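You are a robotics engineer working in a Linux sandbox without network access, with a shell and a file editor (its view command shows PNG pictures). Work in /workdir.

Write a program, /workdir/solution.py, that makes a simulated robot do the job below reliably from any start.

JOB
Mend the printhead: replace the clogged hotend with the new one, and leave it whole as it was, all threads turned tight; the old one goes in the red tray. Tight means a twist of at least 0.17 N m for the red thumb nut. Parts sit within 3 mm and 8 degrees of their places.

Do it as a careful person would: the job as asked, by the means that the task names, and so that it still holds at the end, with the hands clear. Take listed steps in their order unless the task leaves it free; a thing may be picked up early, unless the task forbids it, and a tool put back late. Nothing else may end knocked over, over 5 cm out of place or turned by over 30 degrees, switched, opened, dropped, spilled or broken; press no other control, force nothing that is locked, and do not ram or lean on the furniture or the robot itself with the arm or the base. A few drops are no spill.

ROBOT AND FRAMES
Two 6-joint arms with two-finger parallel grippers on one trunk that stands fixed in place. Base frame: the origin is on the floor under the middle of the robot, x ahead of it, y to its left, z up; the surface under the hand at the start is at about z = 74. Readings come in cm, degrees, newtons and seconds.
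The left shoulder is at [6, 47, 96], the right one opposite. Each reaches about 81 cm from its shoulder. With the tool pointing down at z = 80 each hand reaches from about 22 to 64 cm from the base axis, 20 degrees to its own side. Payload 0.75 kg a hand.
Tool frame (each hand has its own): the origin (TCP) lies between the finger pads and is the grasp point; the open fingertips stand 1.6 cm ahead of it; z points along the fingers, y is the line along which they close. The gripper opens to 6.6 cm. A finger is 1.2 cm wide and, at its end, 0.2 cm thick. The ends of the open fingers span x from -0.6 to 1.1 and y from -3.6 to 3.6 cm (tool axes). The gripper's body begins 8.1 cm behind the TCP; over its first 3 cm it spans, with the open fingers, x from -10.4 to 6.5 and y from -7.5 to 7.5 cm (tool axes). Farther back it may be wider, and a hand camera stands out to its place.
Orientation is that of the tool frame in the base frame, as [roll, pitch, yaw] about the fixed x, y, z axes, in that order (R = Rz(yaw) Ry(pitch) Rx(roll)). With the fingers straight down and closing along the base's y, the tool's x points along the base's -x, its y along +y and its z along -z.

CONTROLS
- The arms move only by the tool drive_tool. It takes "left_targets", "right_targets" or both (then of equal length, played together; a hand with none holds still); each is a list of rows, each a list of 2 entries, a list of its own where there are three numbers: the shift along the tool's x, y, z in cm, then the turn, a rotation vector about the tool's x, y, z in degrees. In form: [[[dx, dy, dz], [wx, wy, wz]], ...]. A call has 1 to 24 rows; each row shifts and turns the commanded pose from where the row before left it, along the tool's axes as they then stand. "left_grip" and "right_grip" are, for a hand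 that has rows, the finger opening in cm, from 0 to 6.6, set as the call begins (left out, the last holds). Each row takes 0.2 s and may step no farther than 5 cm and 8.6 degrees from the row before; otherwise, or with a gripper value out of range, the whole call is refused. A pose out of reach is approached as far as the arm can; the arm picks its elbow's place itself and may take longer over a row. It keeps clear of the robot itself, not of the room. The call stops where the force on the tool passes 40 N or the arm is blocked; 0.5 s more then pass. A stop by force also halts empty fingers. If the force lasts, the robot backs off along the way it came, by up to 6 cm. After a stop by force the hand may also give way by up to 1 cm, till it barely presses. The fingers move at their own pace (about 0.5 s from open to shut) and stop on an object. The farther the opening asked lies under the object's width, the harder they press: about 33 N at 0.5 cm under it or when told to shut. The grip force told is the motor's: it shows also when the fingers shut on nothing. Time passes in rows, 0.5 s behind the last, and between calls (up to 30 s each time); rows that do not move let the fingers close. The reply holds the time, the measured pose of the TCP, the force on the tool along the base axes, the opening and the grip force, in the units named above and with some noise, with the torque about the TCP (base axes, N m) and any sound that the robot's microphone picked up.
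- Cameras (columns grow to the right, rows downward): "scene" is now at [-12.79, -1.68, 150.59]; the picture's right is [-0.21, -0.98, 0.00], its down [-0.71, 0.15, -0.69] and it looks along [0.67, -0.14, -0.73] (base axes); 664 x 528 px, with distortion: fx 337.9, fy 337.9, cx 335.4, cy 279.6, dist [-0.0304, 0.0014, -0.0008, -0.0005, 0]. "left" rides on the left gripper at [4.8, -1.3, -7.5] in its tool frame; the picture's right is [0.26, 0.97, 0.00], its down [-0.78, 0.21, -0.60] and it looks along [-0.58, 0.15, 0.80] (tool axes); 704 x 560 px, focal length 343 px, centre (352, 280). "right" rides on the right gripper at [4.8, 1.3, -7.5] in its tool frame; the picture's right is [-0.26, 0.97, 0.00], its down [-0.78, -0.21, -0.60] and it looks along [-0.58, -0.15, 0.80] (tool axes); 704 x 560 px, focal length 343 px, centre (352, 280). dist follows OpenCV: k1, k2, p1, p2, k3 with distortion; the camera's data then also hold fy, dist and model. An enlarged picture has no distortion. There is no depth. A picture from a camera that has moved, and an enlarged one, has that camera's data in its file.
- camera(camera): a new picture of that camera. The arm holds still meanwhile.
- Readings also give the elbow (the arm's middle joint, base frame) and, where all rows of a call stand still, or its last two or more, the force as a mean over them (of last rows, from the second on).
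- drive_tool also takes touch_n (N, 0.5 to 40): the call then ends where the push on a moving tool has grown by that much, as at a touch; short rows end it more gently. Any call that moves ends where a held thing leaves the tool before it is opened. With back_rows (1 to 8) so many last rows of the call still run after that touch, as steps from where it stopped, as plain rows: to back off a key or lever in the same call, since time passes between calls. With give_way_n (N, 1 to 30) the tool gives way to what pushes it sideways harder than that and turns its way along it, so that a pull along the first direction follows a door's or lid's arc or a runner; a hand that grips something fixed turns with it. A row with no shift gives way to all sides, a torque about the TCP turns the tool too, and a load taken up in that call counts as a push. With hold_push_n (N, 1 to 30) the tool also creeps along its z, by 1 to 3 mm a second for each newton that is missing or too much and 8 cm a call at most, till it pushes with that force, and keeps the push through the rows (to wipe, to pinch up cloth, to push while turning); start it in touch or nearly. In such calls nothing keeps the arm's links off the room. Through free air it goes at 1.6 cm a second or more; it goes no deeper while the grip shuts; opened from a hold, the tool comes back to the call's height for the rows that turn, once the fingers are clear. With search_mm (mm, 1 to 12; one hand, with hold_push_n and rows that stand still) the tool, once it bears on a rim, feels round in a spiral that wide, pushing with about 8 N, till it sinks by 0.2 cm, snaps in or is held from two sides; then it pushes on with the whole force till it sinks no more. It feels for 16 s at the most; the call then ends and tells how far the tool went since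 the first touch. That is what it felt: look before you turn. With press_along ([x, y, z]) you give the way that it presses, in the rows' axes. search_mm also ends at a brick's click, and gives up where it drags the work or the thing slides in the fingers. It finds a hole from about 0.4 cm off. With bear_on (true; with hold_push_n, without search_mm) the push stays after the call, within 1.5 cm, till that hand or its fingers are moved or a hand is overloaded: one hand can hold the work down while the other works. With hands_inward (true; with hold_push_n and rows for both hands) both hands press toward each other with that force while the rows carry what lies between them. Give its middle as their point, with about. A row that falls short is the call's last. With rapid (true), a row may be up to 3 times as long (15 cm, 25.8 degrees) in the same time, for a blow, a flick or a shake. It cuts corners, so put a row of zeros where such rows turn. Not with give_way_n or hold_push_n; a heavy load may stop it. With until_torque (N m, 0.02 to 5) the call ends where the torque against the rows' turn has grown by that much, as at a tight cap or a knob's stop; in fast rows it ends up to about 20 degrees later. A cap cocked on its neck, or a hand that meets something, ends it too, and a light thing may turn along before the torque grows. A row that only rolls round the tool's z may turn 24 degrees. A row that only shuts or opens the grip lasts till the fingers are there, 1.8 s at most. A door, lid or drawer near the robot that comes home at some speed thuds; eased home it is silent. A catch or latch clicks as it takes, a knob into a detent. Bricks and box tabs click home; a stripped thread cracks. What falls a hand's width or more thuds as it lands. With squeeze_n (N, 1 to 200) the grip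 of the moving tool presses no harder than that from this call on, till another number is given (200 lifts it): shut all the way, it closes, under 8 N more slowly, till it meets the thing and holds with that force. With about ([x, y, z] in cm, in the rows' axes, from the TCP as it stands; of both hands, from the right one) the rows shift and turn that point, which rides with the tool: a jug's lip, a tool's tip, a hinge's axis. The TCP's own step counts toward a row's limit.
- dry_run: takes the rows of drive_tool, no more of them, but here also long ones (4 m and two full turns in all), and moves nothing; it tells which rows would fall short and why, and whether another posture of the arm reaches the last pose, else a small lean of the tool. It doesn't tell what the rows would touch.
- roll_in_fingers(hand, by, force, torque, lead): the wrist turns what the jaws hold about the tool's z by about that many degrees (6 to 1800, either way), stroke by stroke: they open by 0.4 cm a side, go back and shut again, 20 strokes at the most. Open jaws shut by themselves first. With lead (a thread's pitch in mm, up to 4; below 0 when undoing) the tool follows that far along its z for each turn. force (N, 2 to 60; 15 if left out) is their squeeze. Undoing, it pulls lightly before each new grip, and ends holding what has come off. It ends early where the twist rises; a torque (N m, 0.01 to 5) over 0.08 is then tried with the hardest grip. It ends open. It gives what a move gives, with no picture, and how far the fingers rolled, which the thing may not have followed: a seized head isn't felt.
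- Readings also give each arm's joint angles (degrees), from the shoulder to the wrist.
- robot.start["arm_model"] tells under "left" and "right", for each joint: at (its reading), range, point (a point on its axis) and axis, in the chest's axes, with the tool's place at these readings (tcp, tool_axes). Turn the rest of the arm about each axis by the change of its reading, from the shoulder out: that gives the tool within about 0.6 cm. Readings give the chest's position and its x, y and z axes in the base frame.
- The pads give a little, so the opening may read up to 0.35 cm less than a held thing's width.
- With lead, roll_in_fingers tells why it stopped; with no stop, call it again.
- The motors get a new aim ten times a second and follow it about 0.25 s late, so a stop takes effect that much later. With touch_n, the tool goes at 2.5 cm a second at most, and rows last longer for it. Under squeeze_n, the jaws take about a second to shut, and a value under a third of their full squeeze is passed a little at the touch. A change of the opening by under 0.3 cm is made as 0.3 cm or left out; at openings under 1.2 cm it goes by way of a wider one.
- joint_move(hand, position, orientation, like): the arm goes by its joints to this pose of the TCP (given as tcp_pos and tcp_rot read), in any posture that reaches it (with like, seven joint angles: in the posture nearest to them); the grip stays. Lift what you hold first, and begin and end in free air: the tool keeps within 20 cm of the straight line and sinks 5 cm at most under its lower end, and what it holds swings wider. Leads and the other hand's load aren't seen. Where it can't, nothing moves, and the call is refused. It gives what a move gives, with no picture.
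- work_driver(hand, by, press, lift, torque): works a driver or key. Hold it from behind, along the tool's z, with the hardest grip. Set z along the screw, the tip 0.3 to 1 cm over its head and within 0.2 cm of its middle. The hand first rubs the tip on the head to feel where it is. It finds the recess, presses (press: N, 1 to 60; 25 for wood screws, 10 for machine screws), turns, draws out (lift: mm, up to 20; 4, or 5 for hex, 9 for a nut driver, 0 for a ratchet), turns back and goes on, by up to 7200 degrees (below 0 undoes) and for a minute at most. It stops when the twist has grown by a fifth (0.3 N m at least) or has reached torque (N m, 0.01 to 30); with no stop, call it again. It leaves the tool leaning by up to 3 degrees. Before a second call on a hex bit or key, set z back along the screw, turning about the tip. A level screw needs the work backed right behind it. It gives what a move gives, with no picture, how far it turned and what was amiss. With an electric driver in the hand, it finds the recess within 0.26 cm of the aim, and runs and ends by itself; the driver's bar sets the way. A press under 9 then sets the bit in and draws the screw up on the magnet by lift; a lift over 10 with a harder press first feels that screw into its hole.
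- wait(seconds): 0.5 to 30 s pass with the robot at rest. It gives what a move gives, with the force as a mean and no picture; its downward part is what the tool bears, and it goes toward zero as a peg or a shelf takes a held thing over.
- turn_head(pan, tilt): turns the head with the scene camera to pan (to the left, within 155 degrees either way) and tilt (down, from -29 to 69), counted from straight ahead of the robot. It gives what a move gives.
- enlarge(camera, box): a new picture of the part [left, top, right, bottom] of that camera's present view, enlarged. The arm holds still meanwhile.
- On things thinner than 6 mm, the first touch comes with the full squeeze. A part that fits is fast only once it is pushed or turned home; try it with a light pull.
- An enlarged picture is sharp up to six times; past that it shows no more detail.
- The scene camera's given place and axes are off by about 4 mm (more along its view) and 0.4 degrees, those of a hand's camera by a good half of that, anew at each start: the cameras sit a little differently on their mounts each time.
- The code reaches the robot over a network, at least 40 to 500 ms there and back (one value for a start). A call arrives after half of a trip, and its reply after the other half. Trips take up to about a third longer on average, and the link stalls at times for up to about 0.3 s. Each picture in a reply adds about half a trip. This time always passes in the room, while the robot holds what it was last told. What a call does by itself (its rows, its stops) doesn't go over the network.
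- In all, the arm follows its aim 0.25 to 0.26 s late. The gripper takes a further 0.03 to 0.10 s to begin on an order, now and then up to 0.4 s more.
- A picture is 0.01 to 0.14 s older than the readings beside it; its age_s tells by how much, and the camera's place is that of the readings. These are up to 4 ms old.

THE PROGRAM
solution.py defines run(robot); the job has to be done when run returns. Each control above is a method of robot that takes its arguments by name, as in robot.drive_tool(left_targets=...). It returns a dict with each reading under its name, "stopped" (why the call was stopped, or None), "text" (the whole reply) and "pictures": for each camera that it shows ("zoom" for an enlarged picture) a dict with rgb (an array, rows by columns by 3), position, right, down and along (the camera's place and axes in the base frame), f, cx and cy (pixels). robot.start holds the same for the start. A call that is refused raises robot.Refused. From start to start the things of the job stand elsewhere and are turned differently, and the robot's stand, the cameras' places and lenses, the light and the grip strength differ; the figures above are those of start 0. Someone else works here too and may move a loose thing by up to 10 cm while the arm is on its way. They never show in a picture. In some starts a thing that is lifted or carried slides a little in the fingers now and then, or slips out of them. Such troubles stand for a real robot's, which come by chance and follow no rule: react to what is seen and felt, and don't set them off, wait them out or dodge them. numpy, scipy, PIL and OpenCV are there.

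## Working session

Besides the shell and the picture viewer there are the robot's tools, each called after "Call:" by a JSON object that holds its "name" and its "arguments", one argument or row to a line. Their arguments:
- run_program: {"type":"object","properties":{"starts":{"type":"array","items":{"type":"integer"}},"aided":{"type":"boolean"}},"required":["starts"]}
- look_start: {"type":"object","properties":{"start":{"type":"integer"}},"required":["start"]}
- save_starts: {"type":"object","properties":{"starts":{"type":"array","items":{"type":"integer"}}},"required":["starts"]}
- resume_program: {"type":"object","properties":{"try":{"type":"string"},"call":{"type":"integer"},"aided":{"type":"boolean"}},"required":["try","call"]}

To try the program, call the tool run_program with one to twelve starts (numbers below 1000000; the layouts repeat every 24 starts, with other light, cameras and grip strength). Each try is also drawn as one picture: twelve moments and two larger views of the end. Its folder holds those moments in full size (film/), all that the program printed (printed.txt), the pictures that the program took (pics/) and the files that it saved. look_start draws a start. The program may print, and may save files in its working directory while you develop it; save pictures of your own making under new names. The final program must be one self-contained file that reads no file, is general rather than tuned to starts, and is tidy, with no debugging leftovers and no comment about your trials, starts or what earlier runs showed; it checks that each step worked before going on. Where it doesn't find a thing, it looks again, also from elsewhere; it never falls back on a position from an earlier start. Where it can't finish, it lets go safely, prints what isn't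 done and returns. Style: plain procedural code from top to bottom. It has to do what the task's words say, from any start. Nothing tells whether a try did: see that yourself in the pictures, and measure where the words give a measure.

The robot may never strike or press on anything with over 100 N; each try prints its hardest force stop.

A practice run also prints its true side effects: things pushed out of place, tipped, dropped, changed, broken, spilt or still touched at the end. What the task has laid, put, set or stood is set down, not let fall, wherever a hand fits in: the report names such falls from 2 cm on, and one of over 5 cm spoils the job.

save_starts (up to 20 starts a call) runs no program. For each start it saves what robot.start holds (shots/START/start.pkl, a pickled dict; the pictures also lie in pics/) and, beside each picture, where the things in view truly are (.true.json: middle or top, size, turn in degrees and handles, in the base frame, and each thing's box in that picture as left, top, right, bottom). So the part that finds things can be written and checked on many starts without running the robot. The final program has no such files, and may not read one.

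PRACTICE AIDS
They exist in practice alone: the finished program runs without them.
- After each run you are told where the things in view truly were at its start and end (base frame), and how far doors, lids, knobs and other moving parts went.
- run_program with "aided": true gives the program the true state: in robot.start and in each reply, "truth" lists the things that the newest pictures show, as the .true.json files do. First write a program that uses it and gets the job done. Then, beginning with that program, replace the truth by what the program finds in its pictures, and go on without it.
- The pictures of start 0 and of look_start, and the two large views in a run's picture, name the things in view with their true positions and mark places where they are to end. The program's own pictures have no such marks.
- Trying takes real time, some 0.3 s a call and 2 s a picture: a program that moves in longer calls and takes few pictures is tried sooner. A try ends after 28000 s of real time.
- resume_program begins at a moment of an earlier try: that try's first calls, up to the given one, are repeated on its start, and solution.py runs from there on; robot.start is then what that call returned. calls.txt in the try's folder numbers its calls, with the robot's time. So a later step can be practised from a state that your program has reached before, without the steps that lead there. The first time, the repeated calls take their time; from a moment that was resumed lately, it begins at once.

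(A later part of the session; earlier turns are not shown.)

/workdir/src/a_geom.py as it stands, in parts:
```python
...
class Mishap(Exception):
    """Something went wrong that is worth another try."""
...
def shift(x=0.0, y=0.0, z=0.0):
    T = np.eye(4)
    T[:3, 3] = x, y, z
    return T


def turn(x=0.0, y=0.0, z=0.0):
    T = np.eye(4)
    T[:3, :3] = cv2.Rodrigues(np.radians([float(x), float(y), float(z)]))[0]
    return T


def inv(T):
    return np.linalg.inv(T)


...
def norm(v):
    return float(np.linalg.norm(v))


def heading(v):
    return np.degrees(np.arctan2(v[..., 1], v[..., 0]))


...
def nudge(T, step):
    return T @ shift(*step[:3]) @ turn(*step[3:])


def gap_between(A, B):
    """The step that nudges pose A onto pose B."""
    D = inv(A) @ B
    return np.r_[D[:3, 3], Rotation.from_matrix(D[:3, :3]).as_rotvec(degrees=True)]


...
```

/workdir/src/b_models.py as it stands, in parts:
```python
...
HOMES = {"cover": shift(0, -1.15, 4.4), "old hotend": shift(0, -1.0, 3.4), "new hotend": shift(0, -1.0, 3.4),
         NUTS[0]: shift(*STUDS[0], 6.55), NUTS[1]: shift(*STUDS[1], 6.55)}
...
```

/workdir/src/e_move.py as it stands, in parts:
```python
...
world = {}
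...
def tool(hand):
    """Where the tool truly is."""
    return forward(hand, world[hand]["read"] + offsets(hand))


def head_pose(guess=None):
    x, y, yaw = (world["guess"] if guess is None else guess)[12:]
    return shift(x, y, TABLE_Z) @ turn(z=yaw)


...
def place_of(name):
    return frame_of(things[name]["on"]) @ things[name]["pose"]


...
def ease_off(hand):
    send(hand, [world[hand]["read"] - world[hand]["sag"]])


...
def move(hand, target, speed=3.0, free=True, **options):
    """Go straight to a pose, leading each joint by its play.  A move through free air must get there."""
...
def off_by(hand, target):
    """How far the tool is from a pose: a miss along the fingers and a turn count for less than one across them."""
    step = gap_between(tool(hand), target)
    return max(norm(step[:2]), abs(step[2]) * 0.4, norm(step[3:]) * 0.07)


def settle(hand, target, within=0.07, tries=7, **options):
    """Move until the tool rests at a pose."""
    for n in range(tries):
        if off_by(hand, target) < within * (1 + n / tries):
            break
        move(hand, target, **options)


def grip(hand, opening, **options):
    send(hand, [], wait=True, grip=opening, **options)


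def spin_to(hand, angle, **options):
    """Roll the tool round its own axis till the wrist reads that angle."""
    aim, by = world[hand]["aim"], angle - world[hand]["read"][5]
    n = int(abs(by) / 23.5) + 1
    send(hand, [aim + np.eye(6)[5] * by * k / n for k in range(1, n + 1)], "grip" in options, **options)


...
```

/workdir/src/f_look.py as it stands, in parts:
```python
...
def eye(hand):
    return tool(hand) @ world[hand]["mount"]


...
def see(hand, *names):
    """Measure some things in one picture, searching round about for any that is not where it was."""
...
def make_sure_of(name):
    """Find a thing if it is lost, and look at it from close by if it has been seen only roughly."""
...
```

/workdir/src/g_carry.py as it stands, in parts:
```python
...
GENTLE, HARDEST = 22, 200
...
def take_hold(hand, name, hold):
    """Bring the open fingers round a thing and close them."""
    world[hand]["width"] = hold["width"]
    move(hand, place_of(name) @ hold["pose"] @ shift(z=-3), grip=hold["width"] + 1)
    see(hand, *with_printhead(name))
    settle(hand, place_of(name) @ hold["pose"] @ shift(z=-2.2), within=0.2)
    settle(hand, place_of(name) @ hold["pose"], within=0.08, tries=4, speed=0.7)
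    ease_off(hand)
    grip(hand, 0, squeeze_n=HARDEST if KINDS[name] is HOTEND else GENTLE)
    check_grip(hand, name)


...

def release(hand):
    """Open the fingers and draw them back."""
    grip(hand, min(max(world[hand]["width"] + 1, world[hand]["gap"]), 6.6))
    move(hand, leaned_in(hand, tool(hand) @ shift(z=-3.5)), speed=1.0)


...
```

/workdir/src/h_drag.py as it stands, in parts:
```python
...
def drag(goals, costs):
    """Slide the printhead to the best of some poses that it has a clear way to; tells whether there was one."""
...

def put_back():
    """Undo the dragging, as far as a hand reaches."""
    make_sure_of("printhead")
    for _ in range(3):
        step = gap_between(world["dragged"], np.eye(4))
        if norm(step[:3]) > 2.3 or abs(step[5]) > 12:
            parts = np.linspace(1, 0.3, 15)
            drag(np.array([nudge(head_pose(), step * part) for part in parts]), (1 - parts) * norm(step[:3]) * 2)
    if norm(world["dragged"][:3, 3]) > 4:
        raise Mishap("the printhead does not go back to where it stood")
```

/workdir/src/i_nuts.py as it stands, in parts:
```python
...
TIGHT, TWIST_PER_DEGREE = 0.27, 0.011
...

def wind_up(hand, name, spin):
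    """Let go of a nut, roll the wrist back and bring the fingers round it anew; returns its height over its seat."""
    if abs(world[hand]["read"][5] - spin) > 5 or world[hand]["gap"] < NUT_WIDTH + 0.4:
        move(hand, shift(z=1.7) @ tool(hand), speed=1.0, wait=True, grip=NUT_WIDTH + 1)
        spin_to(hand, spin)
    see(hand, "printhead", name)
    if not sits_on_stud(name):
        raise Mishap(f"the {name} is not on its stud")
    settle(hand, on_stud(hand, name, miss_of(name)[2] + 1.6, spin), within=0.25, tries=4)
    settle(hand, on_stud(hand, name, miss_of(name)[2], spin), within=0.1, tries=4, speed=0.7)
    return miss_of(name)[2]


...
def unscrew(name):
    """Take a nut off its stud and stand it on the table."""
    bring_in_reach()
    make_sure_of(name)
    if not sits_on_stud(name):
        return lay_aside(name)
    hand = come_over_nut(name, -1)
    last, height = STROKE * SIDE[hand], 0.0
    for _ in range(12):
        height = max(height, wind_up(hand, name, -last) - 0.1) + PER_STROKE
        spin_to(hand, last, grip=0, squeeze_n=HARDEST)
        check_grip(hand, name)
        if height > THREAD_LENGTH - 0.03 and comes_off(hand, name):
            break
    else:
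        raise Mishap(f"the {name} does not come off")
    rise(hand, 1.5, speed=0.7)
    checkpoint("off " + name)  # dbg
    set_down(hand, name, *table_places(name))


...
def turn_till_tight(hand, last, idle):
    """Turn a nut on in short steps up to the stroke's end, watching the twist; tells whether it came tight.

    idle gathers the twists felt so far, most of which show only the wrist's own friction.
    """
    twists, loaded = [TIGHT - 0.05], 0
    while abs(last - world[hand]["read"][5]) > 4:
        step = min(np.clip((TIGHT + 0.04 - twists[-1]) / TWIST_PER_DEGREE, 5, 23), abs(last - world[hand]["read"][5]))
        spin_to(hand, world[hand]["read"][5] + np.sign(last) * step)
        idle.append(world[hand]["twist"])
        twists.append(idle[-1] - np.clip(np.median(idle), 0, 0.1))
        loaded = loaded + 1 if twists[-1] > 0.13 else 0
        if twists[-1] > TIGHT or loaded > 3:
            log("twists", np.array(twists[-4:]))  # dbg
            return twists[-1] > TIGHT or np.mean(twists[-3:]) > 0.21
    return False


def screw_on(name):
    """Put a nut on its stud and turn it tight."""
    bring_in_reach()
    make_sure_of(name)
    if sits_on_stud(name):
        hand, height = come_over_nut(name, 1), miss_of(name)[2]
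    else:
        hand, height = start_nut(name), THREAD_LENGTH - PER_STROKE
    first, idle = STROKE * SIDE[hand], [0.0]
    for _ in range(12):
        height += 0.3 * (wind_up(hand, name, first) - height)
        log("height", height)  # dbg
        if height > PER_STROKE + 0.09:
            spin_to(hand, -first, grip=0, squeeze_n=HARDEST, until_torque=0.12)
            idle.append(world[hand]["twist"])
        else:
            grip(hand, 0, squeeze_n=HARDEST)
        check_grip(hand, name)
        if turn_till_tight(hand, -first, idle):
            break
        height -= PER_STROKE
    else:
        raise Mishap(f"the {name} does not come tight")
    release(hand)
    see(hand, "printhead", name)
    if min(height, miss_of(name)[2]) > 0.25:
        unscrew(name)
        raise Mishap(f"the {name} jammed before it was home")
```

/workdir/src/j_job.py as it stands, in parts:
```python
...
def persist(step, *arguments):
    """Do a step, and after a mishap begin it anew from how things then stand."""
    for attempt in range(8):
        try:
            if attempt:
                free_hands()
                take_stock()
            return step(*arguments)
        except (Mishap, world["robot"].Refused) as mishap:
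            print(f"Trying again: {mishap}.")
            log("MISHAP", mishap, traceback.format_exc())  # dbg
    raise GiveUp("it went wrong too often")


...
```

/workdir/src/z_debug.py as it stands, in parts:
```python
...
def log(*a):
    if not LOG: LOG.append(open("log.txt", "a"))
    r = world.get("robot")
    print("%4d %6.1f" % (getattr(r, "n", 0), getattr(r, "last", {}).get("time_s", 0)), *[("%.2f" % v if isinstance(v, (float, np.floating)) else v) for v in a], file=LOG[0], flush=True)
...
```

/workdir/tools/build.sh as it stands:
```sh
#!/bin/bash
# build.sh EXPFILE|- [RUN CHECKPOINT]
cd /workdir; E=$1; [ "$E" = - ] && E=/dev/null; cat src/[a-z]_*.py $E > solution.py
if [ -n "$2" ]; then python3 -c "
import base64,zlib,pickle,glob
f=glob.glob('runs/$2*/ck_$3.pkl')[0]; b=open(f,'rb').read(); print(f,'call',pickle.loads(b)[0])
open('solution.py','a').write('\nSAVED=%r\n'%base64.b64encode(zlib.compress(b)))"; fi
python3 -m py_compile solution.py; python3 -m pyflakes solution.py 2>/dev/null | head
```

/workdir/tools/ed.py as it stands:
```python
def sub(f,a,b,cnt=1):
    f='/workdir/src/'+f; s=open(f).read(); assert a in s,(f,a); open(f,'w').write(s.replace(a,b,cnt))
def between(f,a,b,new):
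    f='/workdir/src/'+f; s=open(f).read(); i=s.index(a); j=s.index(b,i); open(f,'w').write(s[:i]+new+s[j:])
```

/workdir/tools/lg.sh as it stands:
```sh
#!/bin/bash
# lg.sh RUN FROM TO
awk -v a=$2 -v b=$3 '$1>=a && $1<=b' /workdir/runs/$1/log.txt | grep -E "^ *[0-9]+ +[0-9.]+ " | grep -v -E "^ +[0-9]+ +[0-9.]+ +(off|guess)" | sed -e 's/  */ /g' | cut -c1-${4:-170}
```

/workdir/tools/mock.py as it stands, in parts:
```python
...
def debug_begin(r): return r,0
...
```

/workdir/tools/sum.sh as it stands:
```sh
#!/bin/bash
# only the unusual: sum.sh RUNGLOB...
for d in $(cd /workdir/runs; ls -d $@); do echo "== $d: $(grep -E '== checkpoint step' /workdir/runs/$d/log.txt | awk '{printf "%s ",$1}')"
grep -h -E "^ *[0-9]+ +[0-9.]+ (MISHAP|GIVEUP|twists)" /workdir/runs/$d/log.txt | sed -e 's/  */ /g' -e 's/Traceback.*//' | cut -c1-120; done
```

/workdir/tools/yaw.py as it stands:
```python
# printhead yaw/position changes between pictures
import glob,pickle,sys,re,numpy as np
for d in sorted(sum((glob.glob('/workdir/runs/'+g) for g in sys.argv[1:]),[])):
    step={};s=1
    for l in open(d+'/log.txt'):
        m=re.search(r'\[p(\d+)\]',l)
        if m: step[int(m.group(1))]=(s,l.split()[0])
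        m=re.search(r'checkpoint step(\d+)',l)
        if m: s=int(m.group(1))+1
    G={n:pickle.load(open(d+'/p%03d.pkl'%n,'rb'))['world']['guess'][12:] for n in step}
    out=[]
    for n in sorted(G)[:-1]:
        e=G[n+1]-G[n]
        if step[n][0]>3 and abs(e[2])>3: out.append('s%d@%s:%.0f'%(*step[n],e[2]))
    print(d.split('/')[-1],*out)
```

```bash
cd /workdir && cat > /tmp/e3.py <<'E'
exec(open('/workdir/tools/ed.py').read())
between('g_carry.py','    settle(hand, place_of(name) @ hold["pose"] @ shift(z=-2.2)','    grip(hand, 0, squeeze_n=HARDEST if','''    target = place_of(name) @ hold["pose"]
    settle(hand, target @ shift(z=-2.2), within=0.2)
    for _ in range(3):
        settle(hand, target, within=0.08, tries=4, speed=0.7)
        ease_off(hand)
        if off_by(hand, target) > 0.4:
            world["blocked"].append(tool(hand))
            raise Mishap(f"the fingers do not get round the {name}")
        if norm(gap_between(tool(hand), target)[:2]) < 0.14:
            break
''')
sub('j_job.py','range(8)','range(12)')
sub('i_nuts.py','''def wind_up(''','''def see_on_stud(hand, name):
    """Look at a nut between strokes, and keep count of how far the printhead has turned along with it."""
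    before = head_pose()
    try:
        see(hand, "printhead", name)
    finally:
        if norm(((head_pose() - before) @ HOMES[name])[:2, 3]) < 2:
            world["dragged"] = world["dragged"] @ inv(before) @ head_pose()


def wind_up(''')
sub('i_nuts.py','''        spin_to(hand, spin)
    see(hand, "printhead", name)
''','''        spin_to(hand, spin)
    see_on_stud(hand, name)
''')
sub('i_nuts.py','''    release(hand)
    see(hand, "printhead", name)
''','''    release(hand)
    see_on_stud(hand, name)
''')
between('i_nuts.py','    idle gathers the twists','def screw_on','''    The hand bears down so that the printhead does not turn along.  idle gathers the twists felt so far, most of
    which show only the wrist's own friction.
    """
    twists, loaded = [TIGHT - 0.05], 0
    while abs(last - world[hand]["read"][5]) > 4 and twists[-1] < TIGHT and loaded < 4:
        if twists[-1] > 0.1:
            move(hand, shift(z=-0.8) @ tool(hand), free=False)
        step = min(np.clip((TIGHT + 0.04 - twists[-1]) / TWIST_PER_DEGREE, 5, 23), abs(last - world[hand]["read"][5]))
        spin_to(hand, world[hand]["read"][5] + np.sign(last) * step)
        idle.append(world[hand]["twist"])
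        twists.append(idle[-1] - np.clip(np.median(idle), 0, 0.1))
        loaded = loaded + 1 if twists[-1] > 0.13 else 0
    ease_off(hand)
    if loaded: log("twists", np.array(twists[-4:]))  # dbg
    return twists[-1] >= TIGHT or (loaded == 4 and np.mean(twists[-3:]) > 0.21)


''')
sub('i_nuts.py','PER_STROKE + 0.09','PER_STROKE + 0.15')
between('h_drag.py','def put_back','    if norm(world["dragged"][:3, 3]) > 4','''def put_back():
    """Undo the dragging and turning, as far as a hand reaches."""
    make_sure_of("printhead")
    for _ in range(3):
        step = gap_between(world["dragged"], np.eye(4))
        if norm(step[:3]) > 2.3 or abs(step[5]) > 12:
            parts = np.linspace(1, 0.3, 15)
            goals = np.array([nudge(head_pose(), step * part) for part in parts])
            drag(goals, (1 - parts) * (norm(step[:3]) * 2 + abs(step[5]) / 3))
''')
sub('h_drag.py','''    if norm(world["dragged"][:3, 3]) > 4:''','''    if norm(world["dragged"][:3, 3]) > 4 or abs(heading(world["dragged"][:3, 0])) > 24:''')
E
python3 /tmp/e3.py; cat > exp/e40.py <<'E'


def run(robot):
    robot, done = debug_begin(robot)
    world["dragged"] = world["dragged"] @ turn(z=-24)
    persist(put_back)
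    print(gap_between(world["dragged"], np.eye(4)))
E
tools/build.sh exp/e40.py 039_start76 step11
```

```text
runs/039_start76/ck_step11.pkl call 443
```

Call:
{"name": "resume_program", "arguments": {
  "try": "039_start76",
  "call": 443,
  "aided": true
}}

```text
start 76: the program ran to its end; ended at 915 s after 13 calls; force stops 0; side effects: none; picture: runs/040_start76/film.png
truly, at the start (base frame, cm): printhead middle [40.8, -1.1, 77.1], turned -42.0 degrees; new hotend middle [46.0, 24.2, 75.7], turned 175.0 degrees; fan cover middle [40.7, -1.3, 78.1], turned -42.0 degrees; red thumb nut middle [39.5, 2.0, 80.6], turned -42.0 degrees; red thumb nut middle [44.1, -2.2, 80.6], turned -42.0 degrees; clogged hotend middle [40.2, -1.9, 77.4], turned -42.0 degrees; red tray top [50.2, -23.0, 74.4], turned -96.0 degrees; red tray middle [50.2, -23.0, 75.2], turned -96.0 degrees; spares board middle [46.4, 27.0, 75.1], turned -82.0 degrees
truly, at the end (base frame, cm): printhead middle [40.3, -1.4, 77.1], turned -48.0 degrees; new hotend middle [39.7, -2.1, 77.4], turned -48.0 degrees; fan cover middle [40.3, -1.5, 78.1], turned -48.0 degrees; red thumb nut middle [39.3, 1.8, 80.6], turned 107.0 degrees; red thumb nut middle [43.4, -2.8, 80.6], turned 178.0 degrees; clogged hotend middle [50.1, -22.7, 75.5], turned -66.0 degrees; red tray top [50.2, -23.0, 74.4], turned -96.0 degrees; red tray middle [50.2, -23.0, 75.2], turned -96.0 degrees; spares board middle [46.4, 27.0, 75.1], turned -82.0 degrees; printhead leaflet middle [80.0, 10.8, 87.3], turned -80.0 degrees
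[-0.25  0.35  0.    0.    0.    1.54]
```

```bash
cd /workdir && tools/build.sh -
```

```text
(no output)
```

Call:
{"name": "run_program", "arguments": {
  "starts": [96,97,98,99,100,101,102,103],
  "aided": true
}}

```text
start 96: the program ran to its end; ended at 820 s after 557 calls; force stops 0; side effects: none; picture: runs/041_start96/film.png
truly, at the start (base frame, cm): printhead middle [53.2, 10.0, 77.1], turned -52.0 degrees; new hotend middle [48.5, 25.2, 75.7], turned -143.0 degrees; fan cover middle [53.1, 9.9, 78.1], turned -52.0 degrees; red thumb nut middle [52.4, 13.3, 80.6], turned -52.0 degrees; red thumb nut middle [56.2, 8.5, 80.6], turned -52.0 degrees; clogged hotend middle [52.4, 9.4, 77.4], turned -52.0 degrees; red tray top [40.4, -12.3, 74.4], turned -59.0 degrees; red tray middle [40.4, -12.3, 75.2], turned -59.0 degrees; spares board middle [44.0, 37.8, 75.1], turned -78.0 degrees; printhead leaflet middle [75.0, 1.7, 87.3], turned -85.0 degrees
truly, at the end (base frame, cm): printhead middle [45.2, 11.4, 77.1], turned -50.0 degrees; new hotend middle [44.5, 10.8, 77.4], turned -49.0 degrees; fan cover middle [45.1, 11.3, 78.1], turned -50.0 degrees; red thumb nut middle [44.3, 14.7, 80.6], turned 154.0 degrees; red thumb nut middle [48.3, 10.0, 80.6], turned -118.0 degrees; clogged hotend middle [40.1, -12.5, 75.5], turned -134.0 degrees; red tray top [40.4, -12.2, 74.4], turned -59.0 degrees; spares board middle [44.0, 37.8, 75.1], turned -78.0 degrees; orange t-shirt middle [61.1, -47.2, 77.6], its own corners (two of the hem, then the upper outer ends) [[61.5, -55.1, 74.5], [60.7, -47.9, 74.5], [70.9, -42.3, 74.5], [53.4, -52.7, 74.5]], the middle of its top edge [63.3, -38.8, 74.9], 21% lying open; red tray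 middle [40.4, -12.2, 75.2], turned -59.0 degrees; laundry bin middle [62.0, -47.5, 78.2], turned 0.0 degrees
Trying again: the left arm was stopped: stopped in row 9 (left hand): the held thing left the tool; the commanded pose is now the measured one.
Trying again: the cover slipped out of the fingers.
The printhead is mended.

start 97: the program ran to its end; ended at 660 s after 484 calls; force stops 0; side effects: none; picture: runs/041_start97/film.png
truly, at the start (base frame, cm): printhead middle [38.2, 4.0, 77.1], turned -51.0 degrees; new hotend middle [36.0, 35.4, 75.7], turned 39.0 degrees; fan cover middle [38.1, 3.9, 78.1], turned -51.0 degrees; red thumb nut middle [37.4, 7.3, 80.6], turned -51.0 degrees; red thumb nut middle [41.3, 2.4, 80.6], turned -51.0 degrees; clogged hotend middle [37.5, 3.4, 77.4], turned -51.0 degrees; red tray top [44.9, -19.3, 74.4], turned -56.0 degrees; red tray middle [44.9, -19.3, 75.2], turned -56.0 degrees; spares board middle [36.3, 33.9, 75.1], turned -101.0 degrees; printhead leaflet middle [73.4, 4.5, 87.3], turned -76.0 degrees
truly, at the end (base frame, cm): printhead middle [38.2, 4.1, 77.1], turned -50.0 degrees; new hotend middle [37.6, 3.4, 77.4], turned -47.0 degrees; fan cover middle [38.1, 4.0, 78.1], turned -51.0 degrees; red thumb nut middle [37.3, 7.4, 80.6], turned 114.0 degrees; red thumb nut middle [41.3, 2.6, 80.6], turned 145.0 degrees; clogged hotend middle [45.2, -19.6, 75.5], turned -71.0 degrees; red tray top [44.9, -19.3, 74.4], turned -56.0 degrees; spares board middle [36.3, 33.9, 75.1], turned -101.0 degrees; red tray middle [44.9, -19.3, 75.2], turned -56.0 degrees; orange t-shirt middle [61.1, -52.2, 77.6], its own corners (two of the hem, then the upper outer ends) [[61.6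, -60.1, 74.5], [60.7, -52.9, 74.5], [70.9, -47.2, 74.5], [53.4, -57.7, 74.5]], the middle of its top edge [63.4, -43.8, 74.9], 21% lying open; laundry bin middle [62.0, -52.5, 78.2], turned 0.0 degrees
The printhead is mended.

start 98: the program ran to its end; ended at 795 s after 543 calls; force stops 0; side effects: none; picture: runs/041_start98/film.png
truly, at the start (base frame, cm): printhead middle [49.2, 7.7, 77.1], turned -100.0 degrees; new hotend middle [35.9, 32.3, 75.7], turned -106.0 degrees; fan cover middle [49.0, 7.7, 78.1], turned -100.0 degrees; red thumb nut middle [51.1, 10.5, 80.6], turned -100.0 degrees; red thumb nut middle [50.0, 4.4, 80.6], turned -100.0 degrees; clogged hotend middle [48.2, 7.8, 77.4], turned -100.0 degrees; red tray top [46.9, -12.1, 74.4], turned -83.0 degrees; red tray middle [46.9, -12.1, 75.2], turned -83.0 degrees; spares board middle [37.8, 37.3, 75.1], turned -87.0 degrees; printhead leaflet middle [70.6, 0.1, 87.3], turned -94.0 degrees
truly, at the end (base frame, cm): printhead middle [48.8, 7.5, 77.1], turned -99.0 degrees; new hotend middle [47.8, 7.6, 77.4], turned -98.0 degrees; fan cover middle [48.7, 7.5, 78.1], turned -99.0 degrees; red thumb nut middle [50.7, 10.3, 80.6], turned 90.0 degrees; red thumb nut middle [49.7, 4.2, 80.6], turned 94.0 degrees; clogged hotend middle [45.9, -9.5, 75.5], turned -129.0 degrees; red tray top [46.9, -12.1, 74.4], turned -83.0 degrees; spares board middle [37.8, 37.3, 75.1], turned -87.0 degrees; orange t-shirt middle [61.1, -52.2, 77.6], its own corners (two of the hem, then the upper outer ends) [[61.5, -60.1, 74.5], [60.7, -52.9, 74.5], [70.9, -47.3, 74.5], [53.4, -57.7, 74.5]], the middle of its top edge [63.3, -43.8, 74.9], 21% lying open; laundry bin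 middle [62.0, -52.5, 78.2], turned 0.0 degrees
The printhead is mended.

start 99: the program ran to its end; ended at 822 s after 500 calls; force stops 0; side effects: none; picture: runs/041_start99/film.png
truly, at the start (base frame, cm): printhead middle [37.6, 6.3, 77.1], turned -123.0 degrees; new hotend middle [43.3, 37.4, 75.7], turned -106.0 degrees; fan cover middle [37.5, 6.4, 78.1], turned -123.0 degrees; red thumb nut middle [40.5, 8.1, 80.6], turned -123.0 degrees; red thumb nut middle [37.1, 2.9, 80.6], turned -123.0 degrees; clogged hotend middle [36.8, 6.8, 77.4], turned -123.0 degrees; red tray top [47.8, -14.4, 74.4], turned -101.0 degrees; red tray middle [47.8, -14.4, 75.2], turned -101.0 degrees; spares board middle [43.4, 36.4, 75.1], turned -96.0 degrees; printhead leaflet middle [73.0, 14.7, 87.3], turned -104.0 degrees
truly, at the end (base frame, cm): printhead middle [37.4, 6.5, 77.1], turned -123.0 degrees; new hotend middle [36.6, 7.1, 77.4], turned -123.0 degrees; fan cover middle [37.3, 6.6, 78.1], turned -123.0 degrees; red thumb nut middle [40.3, 8.4, 80.6], turned 29.0 degrees; red thumb nut middle [36.9, 3.2, 80.6], turned 64.0 degrees; clogged hotend middle [47.7, -14.8, 75.5], turned -101.0 degrees; red tray top [47.8, -14.4, 74.4], turned -101.0 degrees; spares board middle [43.4, 36.4, 75.1], turned -96.0 degrees; orange t-shirt middle [61.1, -52.2, 77.6], its own corners (two of the hem, then the upper outer ends) [[61.6, -60.1, 74.5], [60.7, -52.9, 74.5], [70.9, -47.2, 74.5], [53.4, -57.7, 74.5]], the middle of its top edge [63.4, -43.8, 74.9], 21% lying open; red tray middle [47.8, -14.4, 75.2], turned -101.0 degrees; laundry bin middle [62.0, -52.5, 78.2], turned 0.0 degrees
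Trying again: the cover is not where it was.
The printhead is mended.

start 100: the program ran to its end; ended at 749 s after 528 calls; force stops 0; side effects: none; picture: runs/041_start100/film.png
truly, at the start (base frame, cm): printhead middle [40.8, -1.1, 77.1], turned -42.0 degrees; new hotend middle [45.9, 24.2, 75.7], turned 175.0 degrees; fan cover middle [40.7, -1.2, 78.1], turned -42.0 degrees; red thumb nut middle [39.5, 2.0, 80.6], turned -42.0 degrees; red thumb nut middle [44.1, -2.1, 80.6], turned -42.0 degrees; clogged hotend middle [40.2, -1.8, 77.4], turned -42.0 degrees; red tray top [50.2, -22.9, 74.4], turned -96.0 degrees; spares board middle [46.4, 27.0, 75.1], turned -82.0 degrees; red tray middle [50.2, -22.9, 75.2], turned -96.0 degrees; printhead leaflet middle [80.0, 10.9, 87.3], turned -80.0 degrees
truly, at the end (base frame, cm): printhead middle [40.8, -1.4, 77.1], turned -41.0 degrees; new hotend middle [40.2, -2.1, 77.4], turned -41.0 degrees; fan cover middle [40.7, -1.5, 78.1], turned -41.0 degrees; red thumb nut middle [39.4, 1.7, 80.6], turned 170.0 degrees; red thumb nut middle [44.1, -2.4, 80.6], turned 159.0 degrees; clogged hotend middle [50.4, -23.3, 75.5], turned -67.0 degrees; red tray top [50.2, -22.9, 74.4], turned -96.0 degrees; spares board middle [46.4, 27.0, 75.1], turned -82.0 degrees; red tray middle [50.2, -22.9, 75.2], turned -96.0 degrees
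Trying again: the first nut has shifted in the fingers.
Trying again: the first nut is not where it was.
The printhead is mended.

start 101: the program ran to its end; ended at 845 s after 558 calls; force stops 0; side effects: none; picture: runs/041_start101/film.png
truly, at the start (base frame, cm): printhead middle [50.6, 10.3, 77.1], turned -109.0 degrees; new hotend middle [54.7, 26.6, 75.7], turned 146.0 degrees; fan cover middle [50.4, 10.4, 78.1], turned -109.0 degrees; red thumb nut middle [52.9, 12.8, 80.6], turned -109.0 degrees; red thumb nut middle [50.9, 6.9, 80.6], turned -109.0 degrees; clogged hotend middle [49.7, 10.6, 77.4], turned -109.0 degrees; red tray top [54.8, -10.6, 74.4], turned -71.0 degrees; spares board middle [49.8, 36.6, 75.1], turned -93.0 degrees; red tray middle [54.8, -10.6, 75.2], turned -71.0 degrees
truly, at the end (base frame, cm): printhead middle [49.9, 9.5, 77.1], turned -110.0 degrees; new hotend middle [49.0, 9.8, 77.4], turned -110.0 degrees; fan cover middle [49.8, 9.5, 78.1], turned -110.0 degrees; red thumb nut middle [52.3, 11.9, 80.6], turned 90.0 degrees; red thumb nut middle [50.1, 6.1, 80.6], turned 147.0 degrees; clogged hotend middle [54.0, -10.9, 75.5], turned 1.0 degrees; red tray top [54.8, -10.6, 74.4], turned -71.0 degrees; spares board middle [49.6, 36.7, 75.1], turned -94.0 degrees
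Trying again: the second nut has shifted in the fingers.
The printhead is mended.

start 102: the program ran to its end; ended at 733 s after 524 calls; force stops 0; side effects: none; picture: runs/041_start102/film.png
truly, at the start (base frame, cm): printhead middle [44.9, 5.0, 77.1], turned -109.0 degrees; new hotend middle [47.6, 26.6, 75.7], turned -51.0 degrees; fan cover middle [44.8, 5.0, 78.1], turned -109.0 degrees; red thumb nut middle [47.3, 7.4, 80.6], turned -109.0 degrees; red thumb nut middle [45.2, 1.6, 80.6], turned -109.0 degrees; clogged hotend middle [44.0, 5.3, 77.4], turned -109.0 degrees; red tray top [48.4, -17.4, 74.4], turned -108.0 degrees; red tray middle [48.4, -17.4, 75.2], turned -108.0 degrees; spares board middle [42.5, 34.7, 75.1], turned -103.0 degrees; printhead leaflet middle [70.6, 3.8, 87.3], turned -93.0 degrees
truly, at the end (base frame, cm): printhead middle [44.6, 5.2, 77.1], turned -108.0 degrees; new hotend middle [43.7, 5.5, 77.4], turned -108.0 degrees; fan cover middle [44.6, 5.2, 78.1], turned -108.0 degrees; red thumb nut middle [46.9, 7.7, 80.6], turned 91.0 degrees; red thumb nut middle [45.0, 1.8, 80.6], turned 91.0 degrees; clogged hotend middle [48.6, -17.6, 75.5], turned 147.0 degrees; red tray top [48.5, -17.4, 74.4], turned -108.0 degrees; spares board middle [42.5, 34.7, 75.1], turned -103.0 degrees; orange t-shirt middle [61.1, -52.2, 77.6], its own corners (two of the hem, then the upper outer ends) [[61.5, -60.1, 74.5], [60.7, -52.9, 74.5], [70.9, -47.3, 74.5], [53.4, -57.7, 74.5]], the middle of its top edge [63.3, -43.8, 74.9], 21% lying open; red tray middle [48.5, -17.4, 75.2], turned -108.0 degrees; laundry bin middle [62.0, -52.5, 78.2], turned 0.0 degrees
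The printhead is mended.

start 103: the program ran to its end; ended at 648 s after 459 calls; force stops 0; side effects: none; picture: runs/041_start103/film.png
truly, at the start (base frame, cm): printhead middle [42.2, 11.0, 77.1], turned -68.0 degrees; new hotend middle [43.7, 41.9, 75.7], turned -30.0 degrees; fan cover middle [42.1, 10.9, 78.1], turned -68.0 degrees; red thumb nut middle [42.3, 14.4, 80.6], turned -68.0 degrees; red thumb nut middle [44.7, 8.7, 80.6], turned -68.0 degrees; clogged hotend middle [41.3, 10.6, 77.4], turned -68.0 degrees; red tray top [39.6, -8.5, 74.4], turned -83.0 degrees; red tray middle [39.6, -8.5, 75.2], turned -83.0 degrees; spares board middle [47.5, 42.5, 75.1], turned -103.0 degrees
truly, at the end (base frame, cm): printhead middle [41.8, 11.2, 77.1], turned -63.0 degrees; new hotend middle [41.0, 10.7, 77.4], turned -62.0 degrees; fan cover middle [41.7, 11.0, 78.1], turned -62.0 degrees; red thumb nut middle [41.6, 14.6, 80.6], turned 123.0 degrees; red thumb nut middle [44.5, 9.1, 80.6], turned 120.0 degrees; clogged hotend middle [39.5, -5.9, 75.5], turned -97.0 degrees; red tray top [39.6, -8.5, 74.4], turned -83.0 degrees; spares board middle [47.5, 42.5, 75.1], turned -103.0 degrees; orange t-shirt middle [61.1, -47.2, 77.6], its own corners (two of the hem, then the upper outer ends) [[61.6, -55.1, 74.5], [60.7, -47.9, 74.5], [70.9, -42.2, 74.5], [53.4, -52.7, 74.5]], the middle of its top edge [63.4, -38.8, 74.9], 21% lying open; laundry bin middle [62.0, -47.5, 78.2], turned 0.0 degrees
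Trying again: the new hotend is not where it was.
The printhead is mended.
```

```bash
cd /workdir && tools/sum.sh '041*'; python3 tools/yaw.py '041*'; grep -E "drag |jumped|moved|measure printhead" runs/041_start96/log.txt | sed 's/  */ /g' | awk '$1<75 || $1>520 || /drag|jumped|moved/' | cut -c1-170
```

```text
== 041_start100: 13 22 26 97 157 181 208 239 272 421 503 520 528 
 290 433.7 MISHAP the first nut has shifted in the fingers 
 311 460.8 MISHAP the first nut is not where it was 
 418 596.0 twists [0. 0.21 0.26 0.33]
 500 716.5 twists [-0.04 0. 0.2 0.3 ]
== 041_start101: 14 24 29 107 162 184 242 271 299 396 535 550 558 
 393 620.0 twists [0.01 0.22 0.26 0.35]
 421 654.1 MISHAP the second nut has shifted in the fingers 
 532 812.3 twists [0.03 0.07 0.21 0.28]
== 041_start102: 13 23 27 93 150 172 227 266 292 407 503 516 524 
 404 578.9 twists [0.05 0.03 0.18 0.33]
 500 706.5 twists [-0.05 0. 0.22 0.28]
== 041_start103: 13 23 27 78 129 153 182 231 256 370 451 451 459 
 188 303.2 MISHAP the new hotend is not where it was 
 367 521.1 twists [-0.01 0.02 0.17 0.3 ]
 448 636.8 twists [0. 0.25 0.27 0.33]
== 041_start96: 13 23 27 103 162 190 225 261 342 463 549 549 557 
 41 72.3 MISHAP the left arm was stopped: stopped in row 9 (left hand): the held thing left the tool; the commanded pose
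 178 313.3 MISHAP the cover slipped out of the fingers 
 460 685.3 twists [0.02 0.03 0.17 0.32]
 546 808.8 twists [0. 0.02 0.16 0.31]
== 041_start97: 13 22 26 80 145 169 204 234 267 379 476 476 484 
 376 521.5 twists [0. 0.02 0.16 0.34]
 473 648.8 twists [-0.01 0.05 0.17 0.29]
== 041_start98: 13 23 28 102 160 190 219 273 309 419 522 535 543 
 416 621.9 twists [0.03 0.01 0.19 0.32]
 519 765.1 twists [-0. -0.01 0.17 0.31]
== 041_start99: 13 23 27 83 136 159 209 242 281 392 492 492 500 
 245 436.7 MISHAP the cover is not where it was 
 389 654.4 twists [0.01 0.04 0.23 0.28]
 489 807.0 twists [ 0.01 -0.03 0.03 0.28]
041_start100 s12@507:4
041_start101 s4@33:5 s12@539:-5
041_start102
041_start103
041_start96 s4@49:3
041_start97
041_start98
041_start99
 9 13.1 measure printhead printhead 0.98 innov [ 0. 0.05 -0. 0.49 -0.27 -0.11] [53.52 10.04 73.98]
 11 16.4 measure printhead printhead 0.97 innov [ 0. -0.02 0.02 -0.11 0.21 0.15] [53.05 9.89 74.11]
 13 21.2 measure printhead printhead 0.99 innov [-0. -0.03 0.03 -0.15 -0.19 -0.14] [53. 10. 73.95]
 19 31.6 measure printhead printhead 0.94 innov [-0.01 -0. 0.03 0.02 0.17 -0.01] [53.22 9.95 74.08]
 21 34.9 measure printhead printhead 0.98 innov [-0.01 -0.01 0.02 -0.06 0.3 0.06] [53.34 9.75 73.95]
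 23 40.1 measure printhead printhead 0.93 innov [ 0.01 0. -0. 0.24 -0.24 0.12] [52.98 10.14 73.97]
 27 45.7 drag left 3.00 lean 8.00 by [-8. 1. 0.] clear 3.55 2.45 4.23
 29 53.1 measure printhead printhead 0.73 innov [-0.05 -0.06 0.06 -0.22 0.53 -0.15] [52.86 10.04 74.06]
 31 54.6 measure printhead printhead 0.78 innov [ 0.01 -0.03 0.01 -0.38 0.27 -0.08] [53.01 9.91 74.01]
 49 81.2 moved printhead [53.09 9.9 ] [45.3 11.81]
 51 86.7 measure printhead printhead 0.98 innov [-0.01 -0.01 0.02 -0.11 -0.01 0. ] [45.33 11.69 74.02]
 54 92.3 measure printhead printhead 0.87 innov [ 0.1 0.14 -0.02 0.99 -0.27 0.06] [45.49 11.72 73.98]
 56 93.6 measure printhead printhead 0.88 innov [-0.01 0.01 0. 0.32 0.14 -0.15] [45.31 11.72 74. ]
 61 105.3 measure printhead printhead 0.85 innov [ 0. 0.02 0.03 0.55 0.07 -0.09] [45.33 11.71 74.03]
 66 117.0 measure printhead printhead 0.82 innov [ 0.01 -0.02 -0. 0.47 0.01 -0.05] [45.29 11.65 74. ]
 71 128.8 measure printhead printhead 0.85 innov [ 0.02 -0. 0.01 0.51 -0.08 0. ] [45.3 11.63 74.01]
 move(hand, leaned_in(hand, moved_to(target, [*target[:2, 3], clear])), **fingers)
 185 321.0 moved second nut [53.93 17.8 ] [57.36 17.74]
 377 583.3 head jumped [-0.19 -0.17 -0.01 0.67 0.99 1.22]
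 522 779.8 measure printhead printhead 0.96 innov [ 0.02 -0.02 -0. 0.02 0.01 -0.03] [45.46 11.29 74. ]
 529 792.8 measure printhead printhead 0.94 innov [-0.16 -0.14 0.01 -0.12 0.02 -1.33] [45.26 11.33 74.01]
 529 792.8 head jumped [-0.16 -0.14 0.01 -0.12 0.02 -1.33]
 549 811.5 measure printhead printhead 0.92 innov [-0.15 -0.05 0.04 -0.28 -0.1 -0.13] [45.13 11.43 74.04]
```

```bash
cd /workdir && tools/lg.sh 041_start96 29 45 230; echo; tools/lg.sh 041_start96 170 192 170
```

```text
 29 53.1 [p011]
 29 53.1 measure printhead printhead 0.73 innov [-0.05 -0.06 0.06 -0.22 0.53 -0.15] [52.86 10.04 74.06]
 30 54.6 l 1 {'left_grip': 4.0} pos [51.7 9.54 84.31] spin -16 F [-9.7, 6.4, 1.0] Tz -0.03 gap 4.00 0N 
 31 54.6 [p012]
 31 54.6 measure printhead printhead 0.78 innov [ 0.01 -0.03 0.01 -0.38 0.27 -0.08] [53.01 9.91 74.01]
 32 55.8 l 1 pos [52.13 9.4 83.78] spin -15 F [-2.9, 2.2, 2.5] Tz 0.03 gap 4.00 0N 
 33 56.7 l 1 pos [51.89 9.67 83.56] spin -16 F [-3.4, 2.2, 0.7] Tz -0.02 gap 4.00 0N 
 34 58.4 l 5 pos [52.18 9.35 81.17] spin -16 F [-8.3, 6.4, 1.2] Tz 0.01 gap 4.00 0N 
 35 59.2 l 1 pos [52.22 9.19 81.47] spin -16 F [11.9, -9.4, -2.6] Tz -0.02 gap 4.00 0N 
 36 60.2 l 1 pos [52.03 9.36 81.45] spin -15 F [8.5, -5.3, -4.0] Tz 0.03 gap 4.00 0N 
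 37 61.0 l 1 pos [52.07 9.3 81.59] spin -15 F [-3.1, 2.3, -0.7] Tz 0.01 gap 4.00 0N 
 38 62.3 l 1 {'squeeze_n': 22, 'left_grip': 0.0} pos [52.22 9.18 81.91] spin -15 F [5.0, -4.8, -0.3] Tz 0.01 gap 2.92 19N 
 39 66.6 l 18 pos [45.51 11.27 81.96] spin -10 F [15.4, -7.8, -7.0] Tz -0.08 gap 2.92 19N 
 40 68.8 l 8 pos [44.99 11.32 81.97] spin -9 F [15.9, -5.5, -6.3] Tz -0.06 gap 2.92 19N 
 41 72.3 l 9 pos [42.32 8.52 82.27] spin -7 F [1.2, 0.6, 0.1] Tz 0.03 gap 0.00 10N stopped in row 9 (left hand): the held thing left the tool; the commanded pose is now the measured one stopped in row 9 (left hand): the held thing
 41 72.3 MISHAP the left arm was stopped: stopped in row 9 (left hand): the held thing left the tool; the commanded pose is now the measured one Traceback (most recent call last):
 42 73.3 l 1 pos [42.34 8.5 82.27] spin -7 F [2.3, -2.8, -2.0] Tz 0.01 gap 0.00 10N 
 43 74.4 l 1 {'left_grip': 4.0} pos [42.34 8.5 82.27] spin -7 F [1.9, -2.7, -2.2] Tz 0.00 gap 4.00 0N 
 44 76.1 l 5 pos [42.06 9.12 85.93] spin -7 F [4.3, -5.7, -3.4] Tz -0.02 gap 4.00 0N 
 45 77.3 l 3 pos [42.37 8.76 89.6 ] spin -7 F [1.2, -0.6, -3.7] Tz 0.01 gap 4.00 0N 

 170 302.9 l 1 pos [44.83 10.82 79.72] spin 83 F [1.4, -0.4, 2.2] Tz -0.01 gap 4.50 0N 
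 171 303.7 l 1 pos [44.66 10.65 79.67] spin 83 F [1.0, -1.5, 2.4] Tz 0.02 gap 4.50 0N 
 172 304.6 l 1 pos [44.68 10.58 79.92] spin 83 F [-3.7, 3.8, -0.9] Tz 0.01 gap 4.50 0N 
 173 305.8 l 1 {'squeeze_n': 22, 'left_grip': 0.0} pos [44.68 10.56 80.04] spin 83 F [-2.6, 3.2, 0.3] Tz 0.00 gap 3.44 20N 
 174 307.1 l 3 pos [44.68 10.56 80.89] spin 83 F [1.7, -2.6, -5.9] Tz 0.00 gap 3.44 19N 
 175 308.7 l 5 pos [44.76 10.54 83.1 ] spin 83 F [1.2, -2.5, -3.4] Tz 0.03 gap 3.44 20N 
 176 308.7 [p039]
 176 308.7 measure cover left 0.97 innov [ 0.15 -0.02 0.13 0.22 0.23 0.7 ] ('home', [0.17, 0.06, 3.22, 1.14, 0.4, 0.48])
 177 310.3 l 3 pos [44.87 10.42 85.81] spin 83 F [1.2, -0.8, -4.0] Tz 0.01 gap 3.44 19N 
 178 313.3 l 11 pos [44.68 28.45 85.98] spin 77 F [1.3, 0.6, 0.3] Tz 0.03 gap 0.00 13N stopped in row 8 (left hand): the held thing left the tool; the commanded pose is n
 178 313.3 MISHAP the cover slipped out of the fingers Traceback (most recent call last):
 179 314.2 l 1 pos [44.54 28.51 85.97] spin 77 F [-0.4, 0.3, -1.0] Tz 0.00 gap 0.00 13N 
 180 315.3 l 1 {'left_grip': 4.470000000000001} pos [44.55 28.5 85.97] spin 77 F [3.3, -1.5, -0.9] Tz -0.04 gap 4.44 0N 
 181 316.9 l 5 pos [44.54 28.45 89.77] spin 77 F [0.9, -1.4, -4.2] Tz 0.03 gap 4.44 0N 
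 182 319.8 l 11 pos [ 27.68 41.88 102.24] spin 12 F [4.6, -1.1, 1.7] Tz -0.03 gap 4.44 0N 
 185 321.0 [p040]
 185 321.0 moved second nut [53.93 17.8 ] [57.36 17.74]
 188 324.4 [p041]
 189 329.5 l 13 {'left_grip': 6.6} pos [46.23 20.66 83.87] spin -1 F [-6.8, 4.6, 1.0] Tz 0.00 gap 6.60 0N 
 190 329.5 [p042]
 190 329.5 measure cover table 0.86 innov [ 0. -0. -0.01 0.12 0. 0.01] [51.06 18.87 76.14]
 190 329.5 == checkpoint step6 cpu 24 take off the cover
 191 334.2 l 4 pos [46.27 20.45 88.85] spin -1 F [2.0, -1.5, -4.4] Tz 0.00 gap 6.60 0N 
 192 336.9 l 10 pos [ 27.91 41.89 102.36] spin 11 F [4.9, -1.2, 1.8] Tz 0.02 gap 6.60 0N 
```

```bash
cd /workdir && tools/lg.sh 041_start100 277 312 170; echo; tools/lg.sh 041_start101 402 421 170
```

```text
 277 419.9 [p064]
 277 419.9 measure first nut table 1.00 innov [ 0.3 0.28 0.05 -0. 0. -0. ] [46.79 5.7 75.21]
 278 421.2 l 2 {'left_grip': 3.25} pos [46.97 5.78 79.87] spin 13 F [-0.2, -1.2, 2.3] Tz 0.03 gap 3.19 0N 
 279 421.2 [p065]
 279 421.2 measure first nut table 1.00 innov [-0.02 -0.02 -0.08 -0. 0. -0. ] [46.77 5.68 75.14]
 280 422.2 l 1 pos [46.82 5.73 79.1 ] spin 14 F [-2.4, 2.4, 2.6] Tz 0.01 gap 3.19 0N 
 281 423.8 l 5 pos [46.82 5.68 77.01] spin 14 F [-0.2, 0.8, 2.6] Tz 0.04 gap 3.19 0N 
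 282 424.6 l 1 pos [46.89 5.63 77.2 ] spin 14 F [-5.3, 4.2, -0.5] Tz -0.03 gap 3.19 0N 
 283 425.8 l 1 {'squeeze_n': 22, 'left_grip': 0.0} pos [47. 5.52 77.57] spin 14 F [-7.8, 8.0, 0.7] Tz 0.03 gap 2.22 19N 
 284 427.0 l 3 pos [47.14 5.42 78.71] spin 14 F [2.0, -2.6, -3.8] Tz -0.01 gap 2.22 19N 
 285 428.4 l 4 pos [47.11 5.33 81.01] spin 14 F [1.6, -1.6, -3.6] Tz -0.01 gap 2.22 19N 
 286 428.4 [p066]
 286 428.4 measure first nut left 0.88 innov [ 0.11 -0.08 0.02 0. 0. 0. ] [47.01 5.37 78.61]
 287 430.0 l 4 pos [47.06 5.26 85.55] spin 14 F [2.7, -1.9, -3.4] Tz 0.02 gap 2.22 20N 
 288 431.6 l 5 pos [37.18 0.25 85.34] spin 14 F [7.9, -12.3, -2.2] Tz 0.01 gap 2.22 19N 
 289 433.7 l 7 pos [37.2 0.38 85.59] spin 163 F [0.5, -1.1, -4.0] Tz -0.02 gap 2.22 19N 
 290 433.7 [p067]
 290 433.7 measure printhead printhead 0.96 innov [ 0.12 0.11 0.06 0.04 -0.36 0.08] [38.92 -2.75 74.06]
 290 433.7 measure first nut left 0.93 innov [-0.06 0.03 0.09 0. 0. 0. ] ('home', [-0.08, -0.41, 2.75, -0.22, -0.38, -178.13])
 290 433.7 MISHAP the first nut has shifted in the fingers Traceback (most recent call last):
 291 435.4 l 4 pos [37.2 0.26 87.93] spin 163 F [1.1, -2.3, -4.0] Tz 0.00 gap 2.22 20N 
 292 439.2 l 16 pos [44.27 23.22 86.01] spin 61 F [7.6, -5.0, -1.5] Tz -0.05 gap 2.22 19N 
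 293 440.4 l 3 pos [44.04 23.22 80.34] spin 60 F [0.6, -1.1, 2.3] Tz -0.01 gap 2.22 20N 
 294 440.4 [p068]
 294 440.4 measure first nut left 0.84 innov [ 0.1 -0.03 -0.17 -0. 0. -0. ] [43.91 23.21 77.82]
 295 441.8 l 3 pos [44.05 22.93 78.95] spin 61 F [-0.4, -0.4, 2.4] Tz 0.07 gap 2.22 19N 
 296 443.2 l 4 pos [44.08 22.94 77.9 ] spin 61 F [0.0, 0.2, 3.2] Tz 0.05 gap 2.22 19N 
 297 444.0 l 1 pos [44.11 22.93 77.89] spin 61 F [-2.2, 1.7, 9.3] Tz 0.03 gap 2.22 19N 
 298 445.2 l 3 pos [44.21 22.87 77.89] spin 61 F [-2.4, 2.2, 14.8] Tz 0.01 gap 2.22 20N 
 298 445.2 set down at [ 0.1 -0.16 0.24]
 299 447.1 l 1 {'left_grip': 3.25} pos [44.22 22.9 77.91] spin 61 F [-0.7, 1.8, 0.0] Tz 0.04 gap 3.23 0N 
 300 448.6 l 5 pos [44.43 22.87 81.71] spin 61 F [1.1, -0.3, -4.8] Tz 0.00 gap 3.23 0N 
 301 448.6 [p069]
 301 448.6 measure first nut table 0.99 innov [-0.04 0.02 0.25 -0. -0. -0. ] [44.09 22.84 75.64]
 302 450.5 l 5 pos [44.48 22.88 89.06] spin 61 F [1.1, -0.6, -4.5] Tz 0.04 gap 3.23 0N 
 303 452.9 l 9 pos [ 27.75 41.94 102.15] spin 11 F [4.8, -0.6, 1.3] Tz 0.01 gap 3.23 0N 
 306 453.9 [p070]
 306 453.9 hold first nut left 2.25 0.00 lean 0.00 0.00 [37.49 0.38 80.55] tilt 0.00 0.00
 307 459.1 l 12 {'left_grip': 6.6} pos [44.03 22.88 82.71] spin 1 F [-4.5, 3.7, 0.5] Tz 0.06 gap 6.60 0N 
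 308 459.1 [p071]
 308 459.1 measure first nut table 0.95 innov [ 0.02 0.06 0.05 0. 0. -0. ] [44.1 22.9 75.7]
 309 460.8 l 1 {'left_grip': 3.25} pos [43.91 22.87 80.3 ] spin 1 F [1.1, -0.5, 1.5] Tz -0.01 gap 3.21 0N 
 310 460.8 [p072]
 310 460.8 measure first nut table 0.00 innov [ 0. -0. 0. -0. -0. 0.] [44.1 22.9 75.7]
 311 460.8 [p073]
 311 460.8 MISHAP the first nut is not where it was Traceback (most recent call last):
 312 462.1 l 1 pos [43.89 22.88 80.31] spin 0 F [0.9, -0.2, -0.9] Tz 0.03 gap 3.21 0N 

 402 630.9 l 1 pos [49.23 40.45 79.97] spin 11 F [1.0, 0.1, 3.5] Tz -0.01 gap 3.20 0N 
 403 632.6 l 5 pos [49.22 40.39 77.59] spin 11 F [2.1, 0.6, 1.9] Tz -0.01 gap 3.20 0N 
 404 633.6 l 1 pos [49.17 40.28 77.52] spin 11 F [3.3, -0.6, -2.3] Tz 0.00 gap 3.20 0N 
 405 634.5 l 1 pos [49.26 40.27 78.01] spin 11 F [1.3, -0.4, -5.3] Tz 0.01 gap 3.20 0N 
 406 635.5 l 1 pos [49.22 40.36 77.75] spin 11 F [-5.3, 0.7, 1.1] Tz 0.00 gap 3.20 0N 
 407 636.4 l 1 pos [49.04 40.41 77.6 ] spin 11 F [0.8, -0.4, 0.9] Tz 0.03 gap 3.20 0N 
 408 637.5 l 1 pos [49.29 40.42 77.89] spin 11 F [2.2, -1.1, -5.5] Tz 0.06 gap 3.20 0N 
 409 638.4 l 1 pos [49.41 40.4 77.97] spin 11 F [4.4, -0.2, -1.4] Tz -0.02 gap 3.20 0N 
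 410 639.4 l 1 pos [48.95 40.48 77.66] spin 11 F [0.3, -0.2, 2.9] Tz -0.03 gap 3.20 0N 
 411 640.4 l 1 pos [49.13 40.43 77.68] spin 11 F [-6.4, 0.9, 1.5] Tz -0.04 gap 3.20 0N 
 412 641.3 l 1 pos [49.21 40.42 77.71] spin 11 F [2.0, -0.3, -1.1] Tz -0.05 gap 3.20 0N 
 413 642.8 l 1 {'squeeze_n': 22, 'left_grip': 0.0} pos [49.2 40.47 77.72] spin 11 F [1.8, 0.0, -0.2] Tz -0.02 gap 2.21 20N 
 414 644.1 l 3 pos [49.23 40.51 78.81] spin 11 F [0.8, -0.5, -5.1] Tz 0.04 gap 2.21 19N 
 415 645.9 l 5 pos [49.17 40.5 81. ] spin 11 F [0.7, 0.1, -5.2] Tz 0.03 gap 2.21 19N 
 416 645.9 [p082]
 416 645.9 measure second nut left 0.80 innov [ 0.08 -0.01 -0.26 -0. -0. -0. ] [49.26 40.52 78.93]
 417 647.9 l 4 pos [49.26 40.45 86.44] spin 11 F [0.4, 0.3, -4.1] Tz -0.03 gap 2.21 20N 
 418 651.0 l 12 pos [46.41 8.81 86.48] spin 11 F [-8.5, 7.5, -0.2] Tz 0.01 gap 2.20 19N 
 419 651.9 l 1 pos [46.66 8.92 85.52] spin 11 F [1.8, -1.1, 2.6] Tz 0.03 gap 2.20 19N 
 420 654.1 l 7 pos [46.65 8.92 85.14] spin 162 F [-4.6, 5.3, 0.7] Tz 0.01 gap 2.20 19N 
 421 654.1 [p083]
 421 654.1 measure printhead printhead 0.96 innov [ 0.05 -0.02 -0.02 0.33 0.06 -0.04] [45.73 12. 73.98]
 421 654.1 measure second nut left 0.99 innov [-0.12 -0.02 -0.3 0. 0. 0. ] ('home', [-0.32, 0.37, 2.25, -0.18, -0.04, -138.7])
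 421 654.1 MISHAP the second nut has shifted in the fingers Traceback (most recent call last):
```

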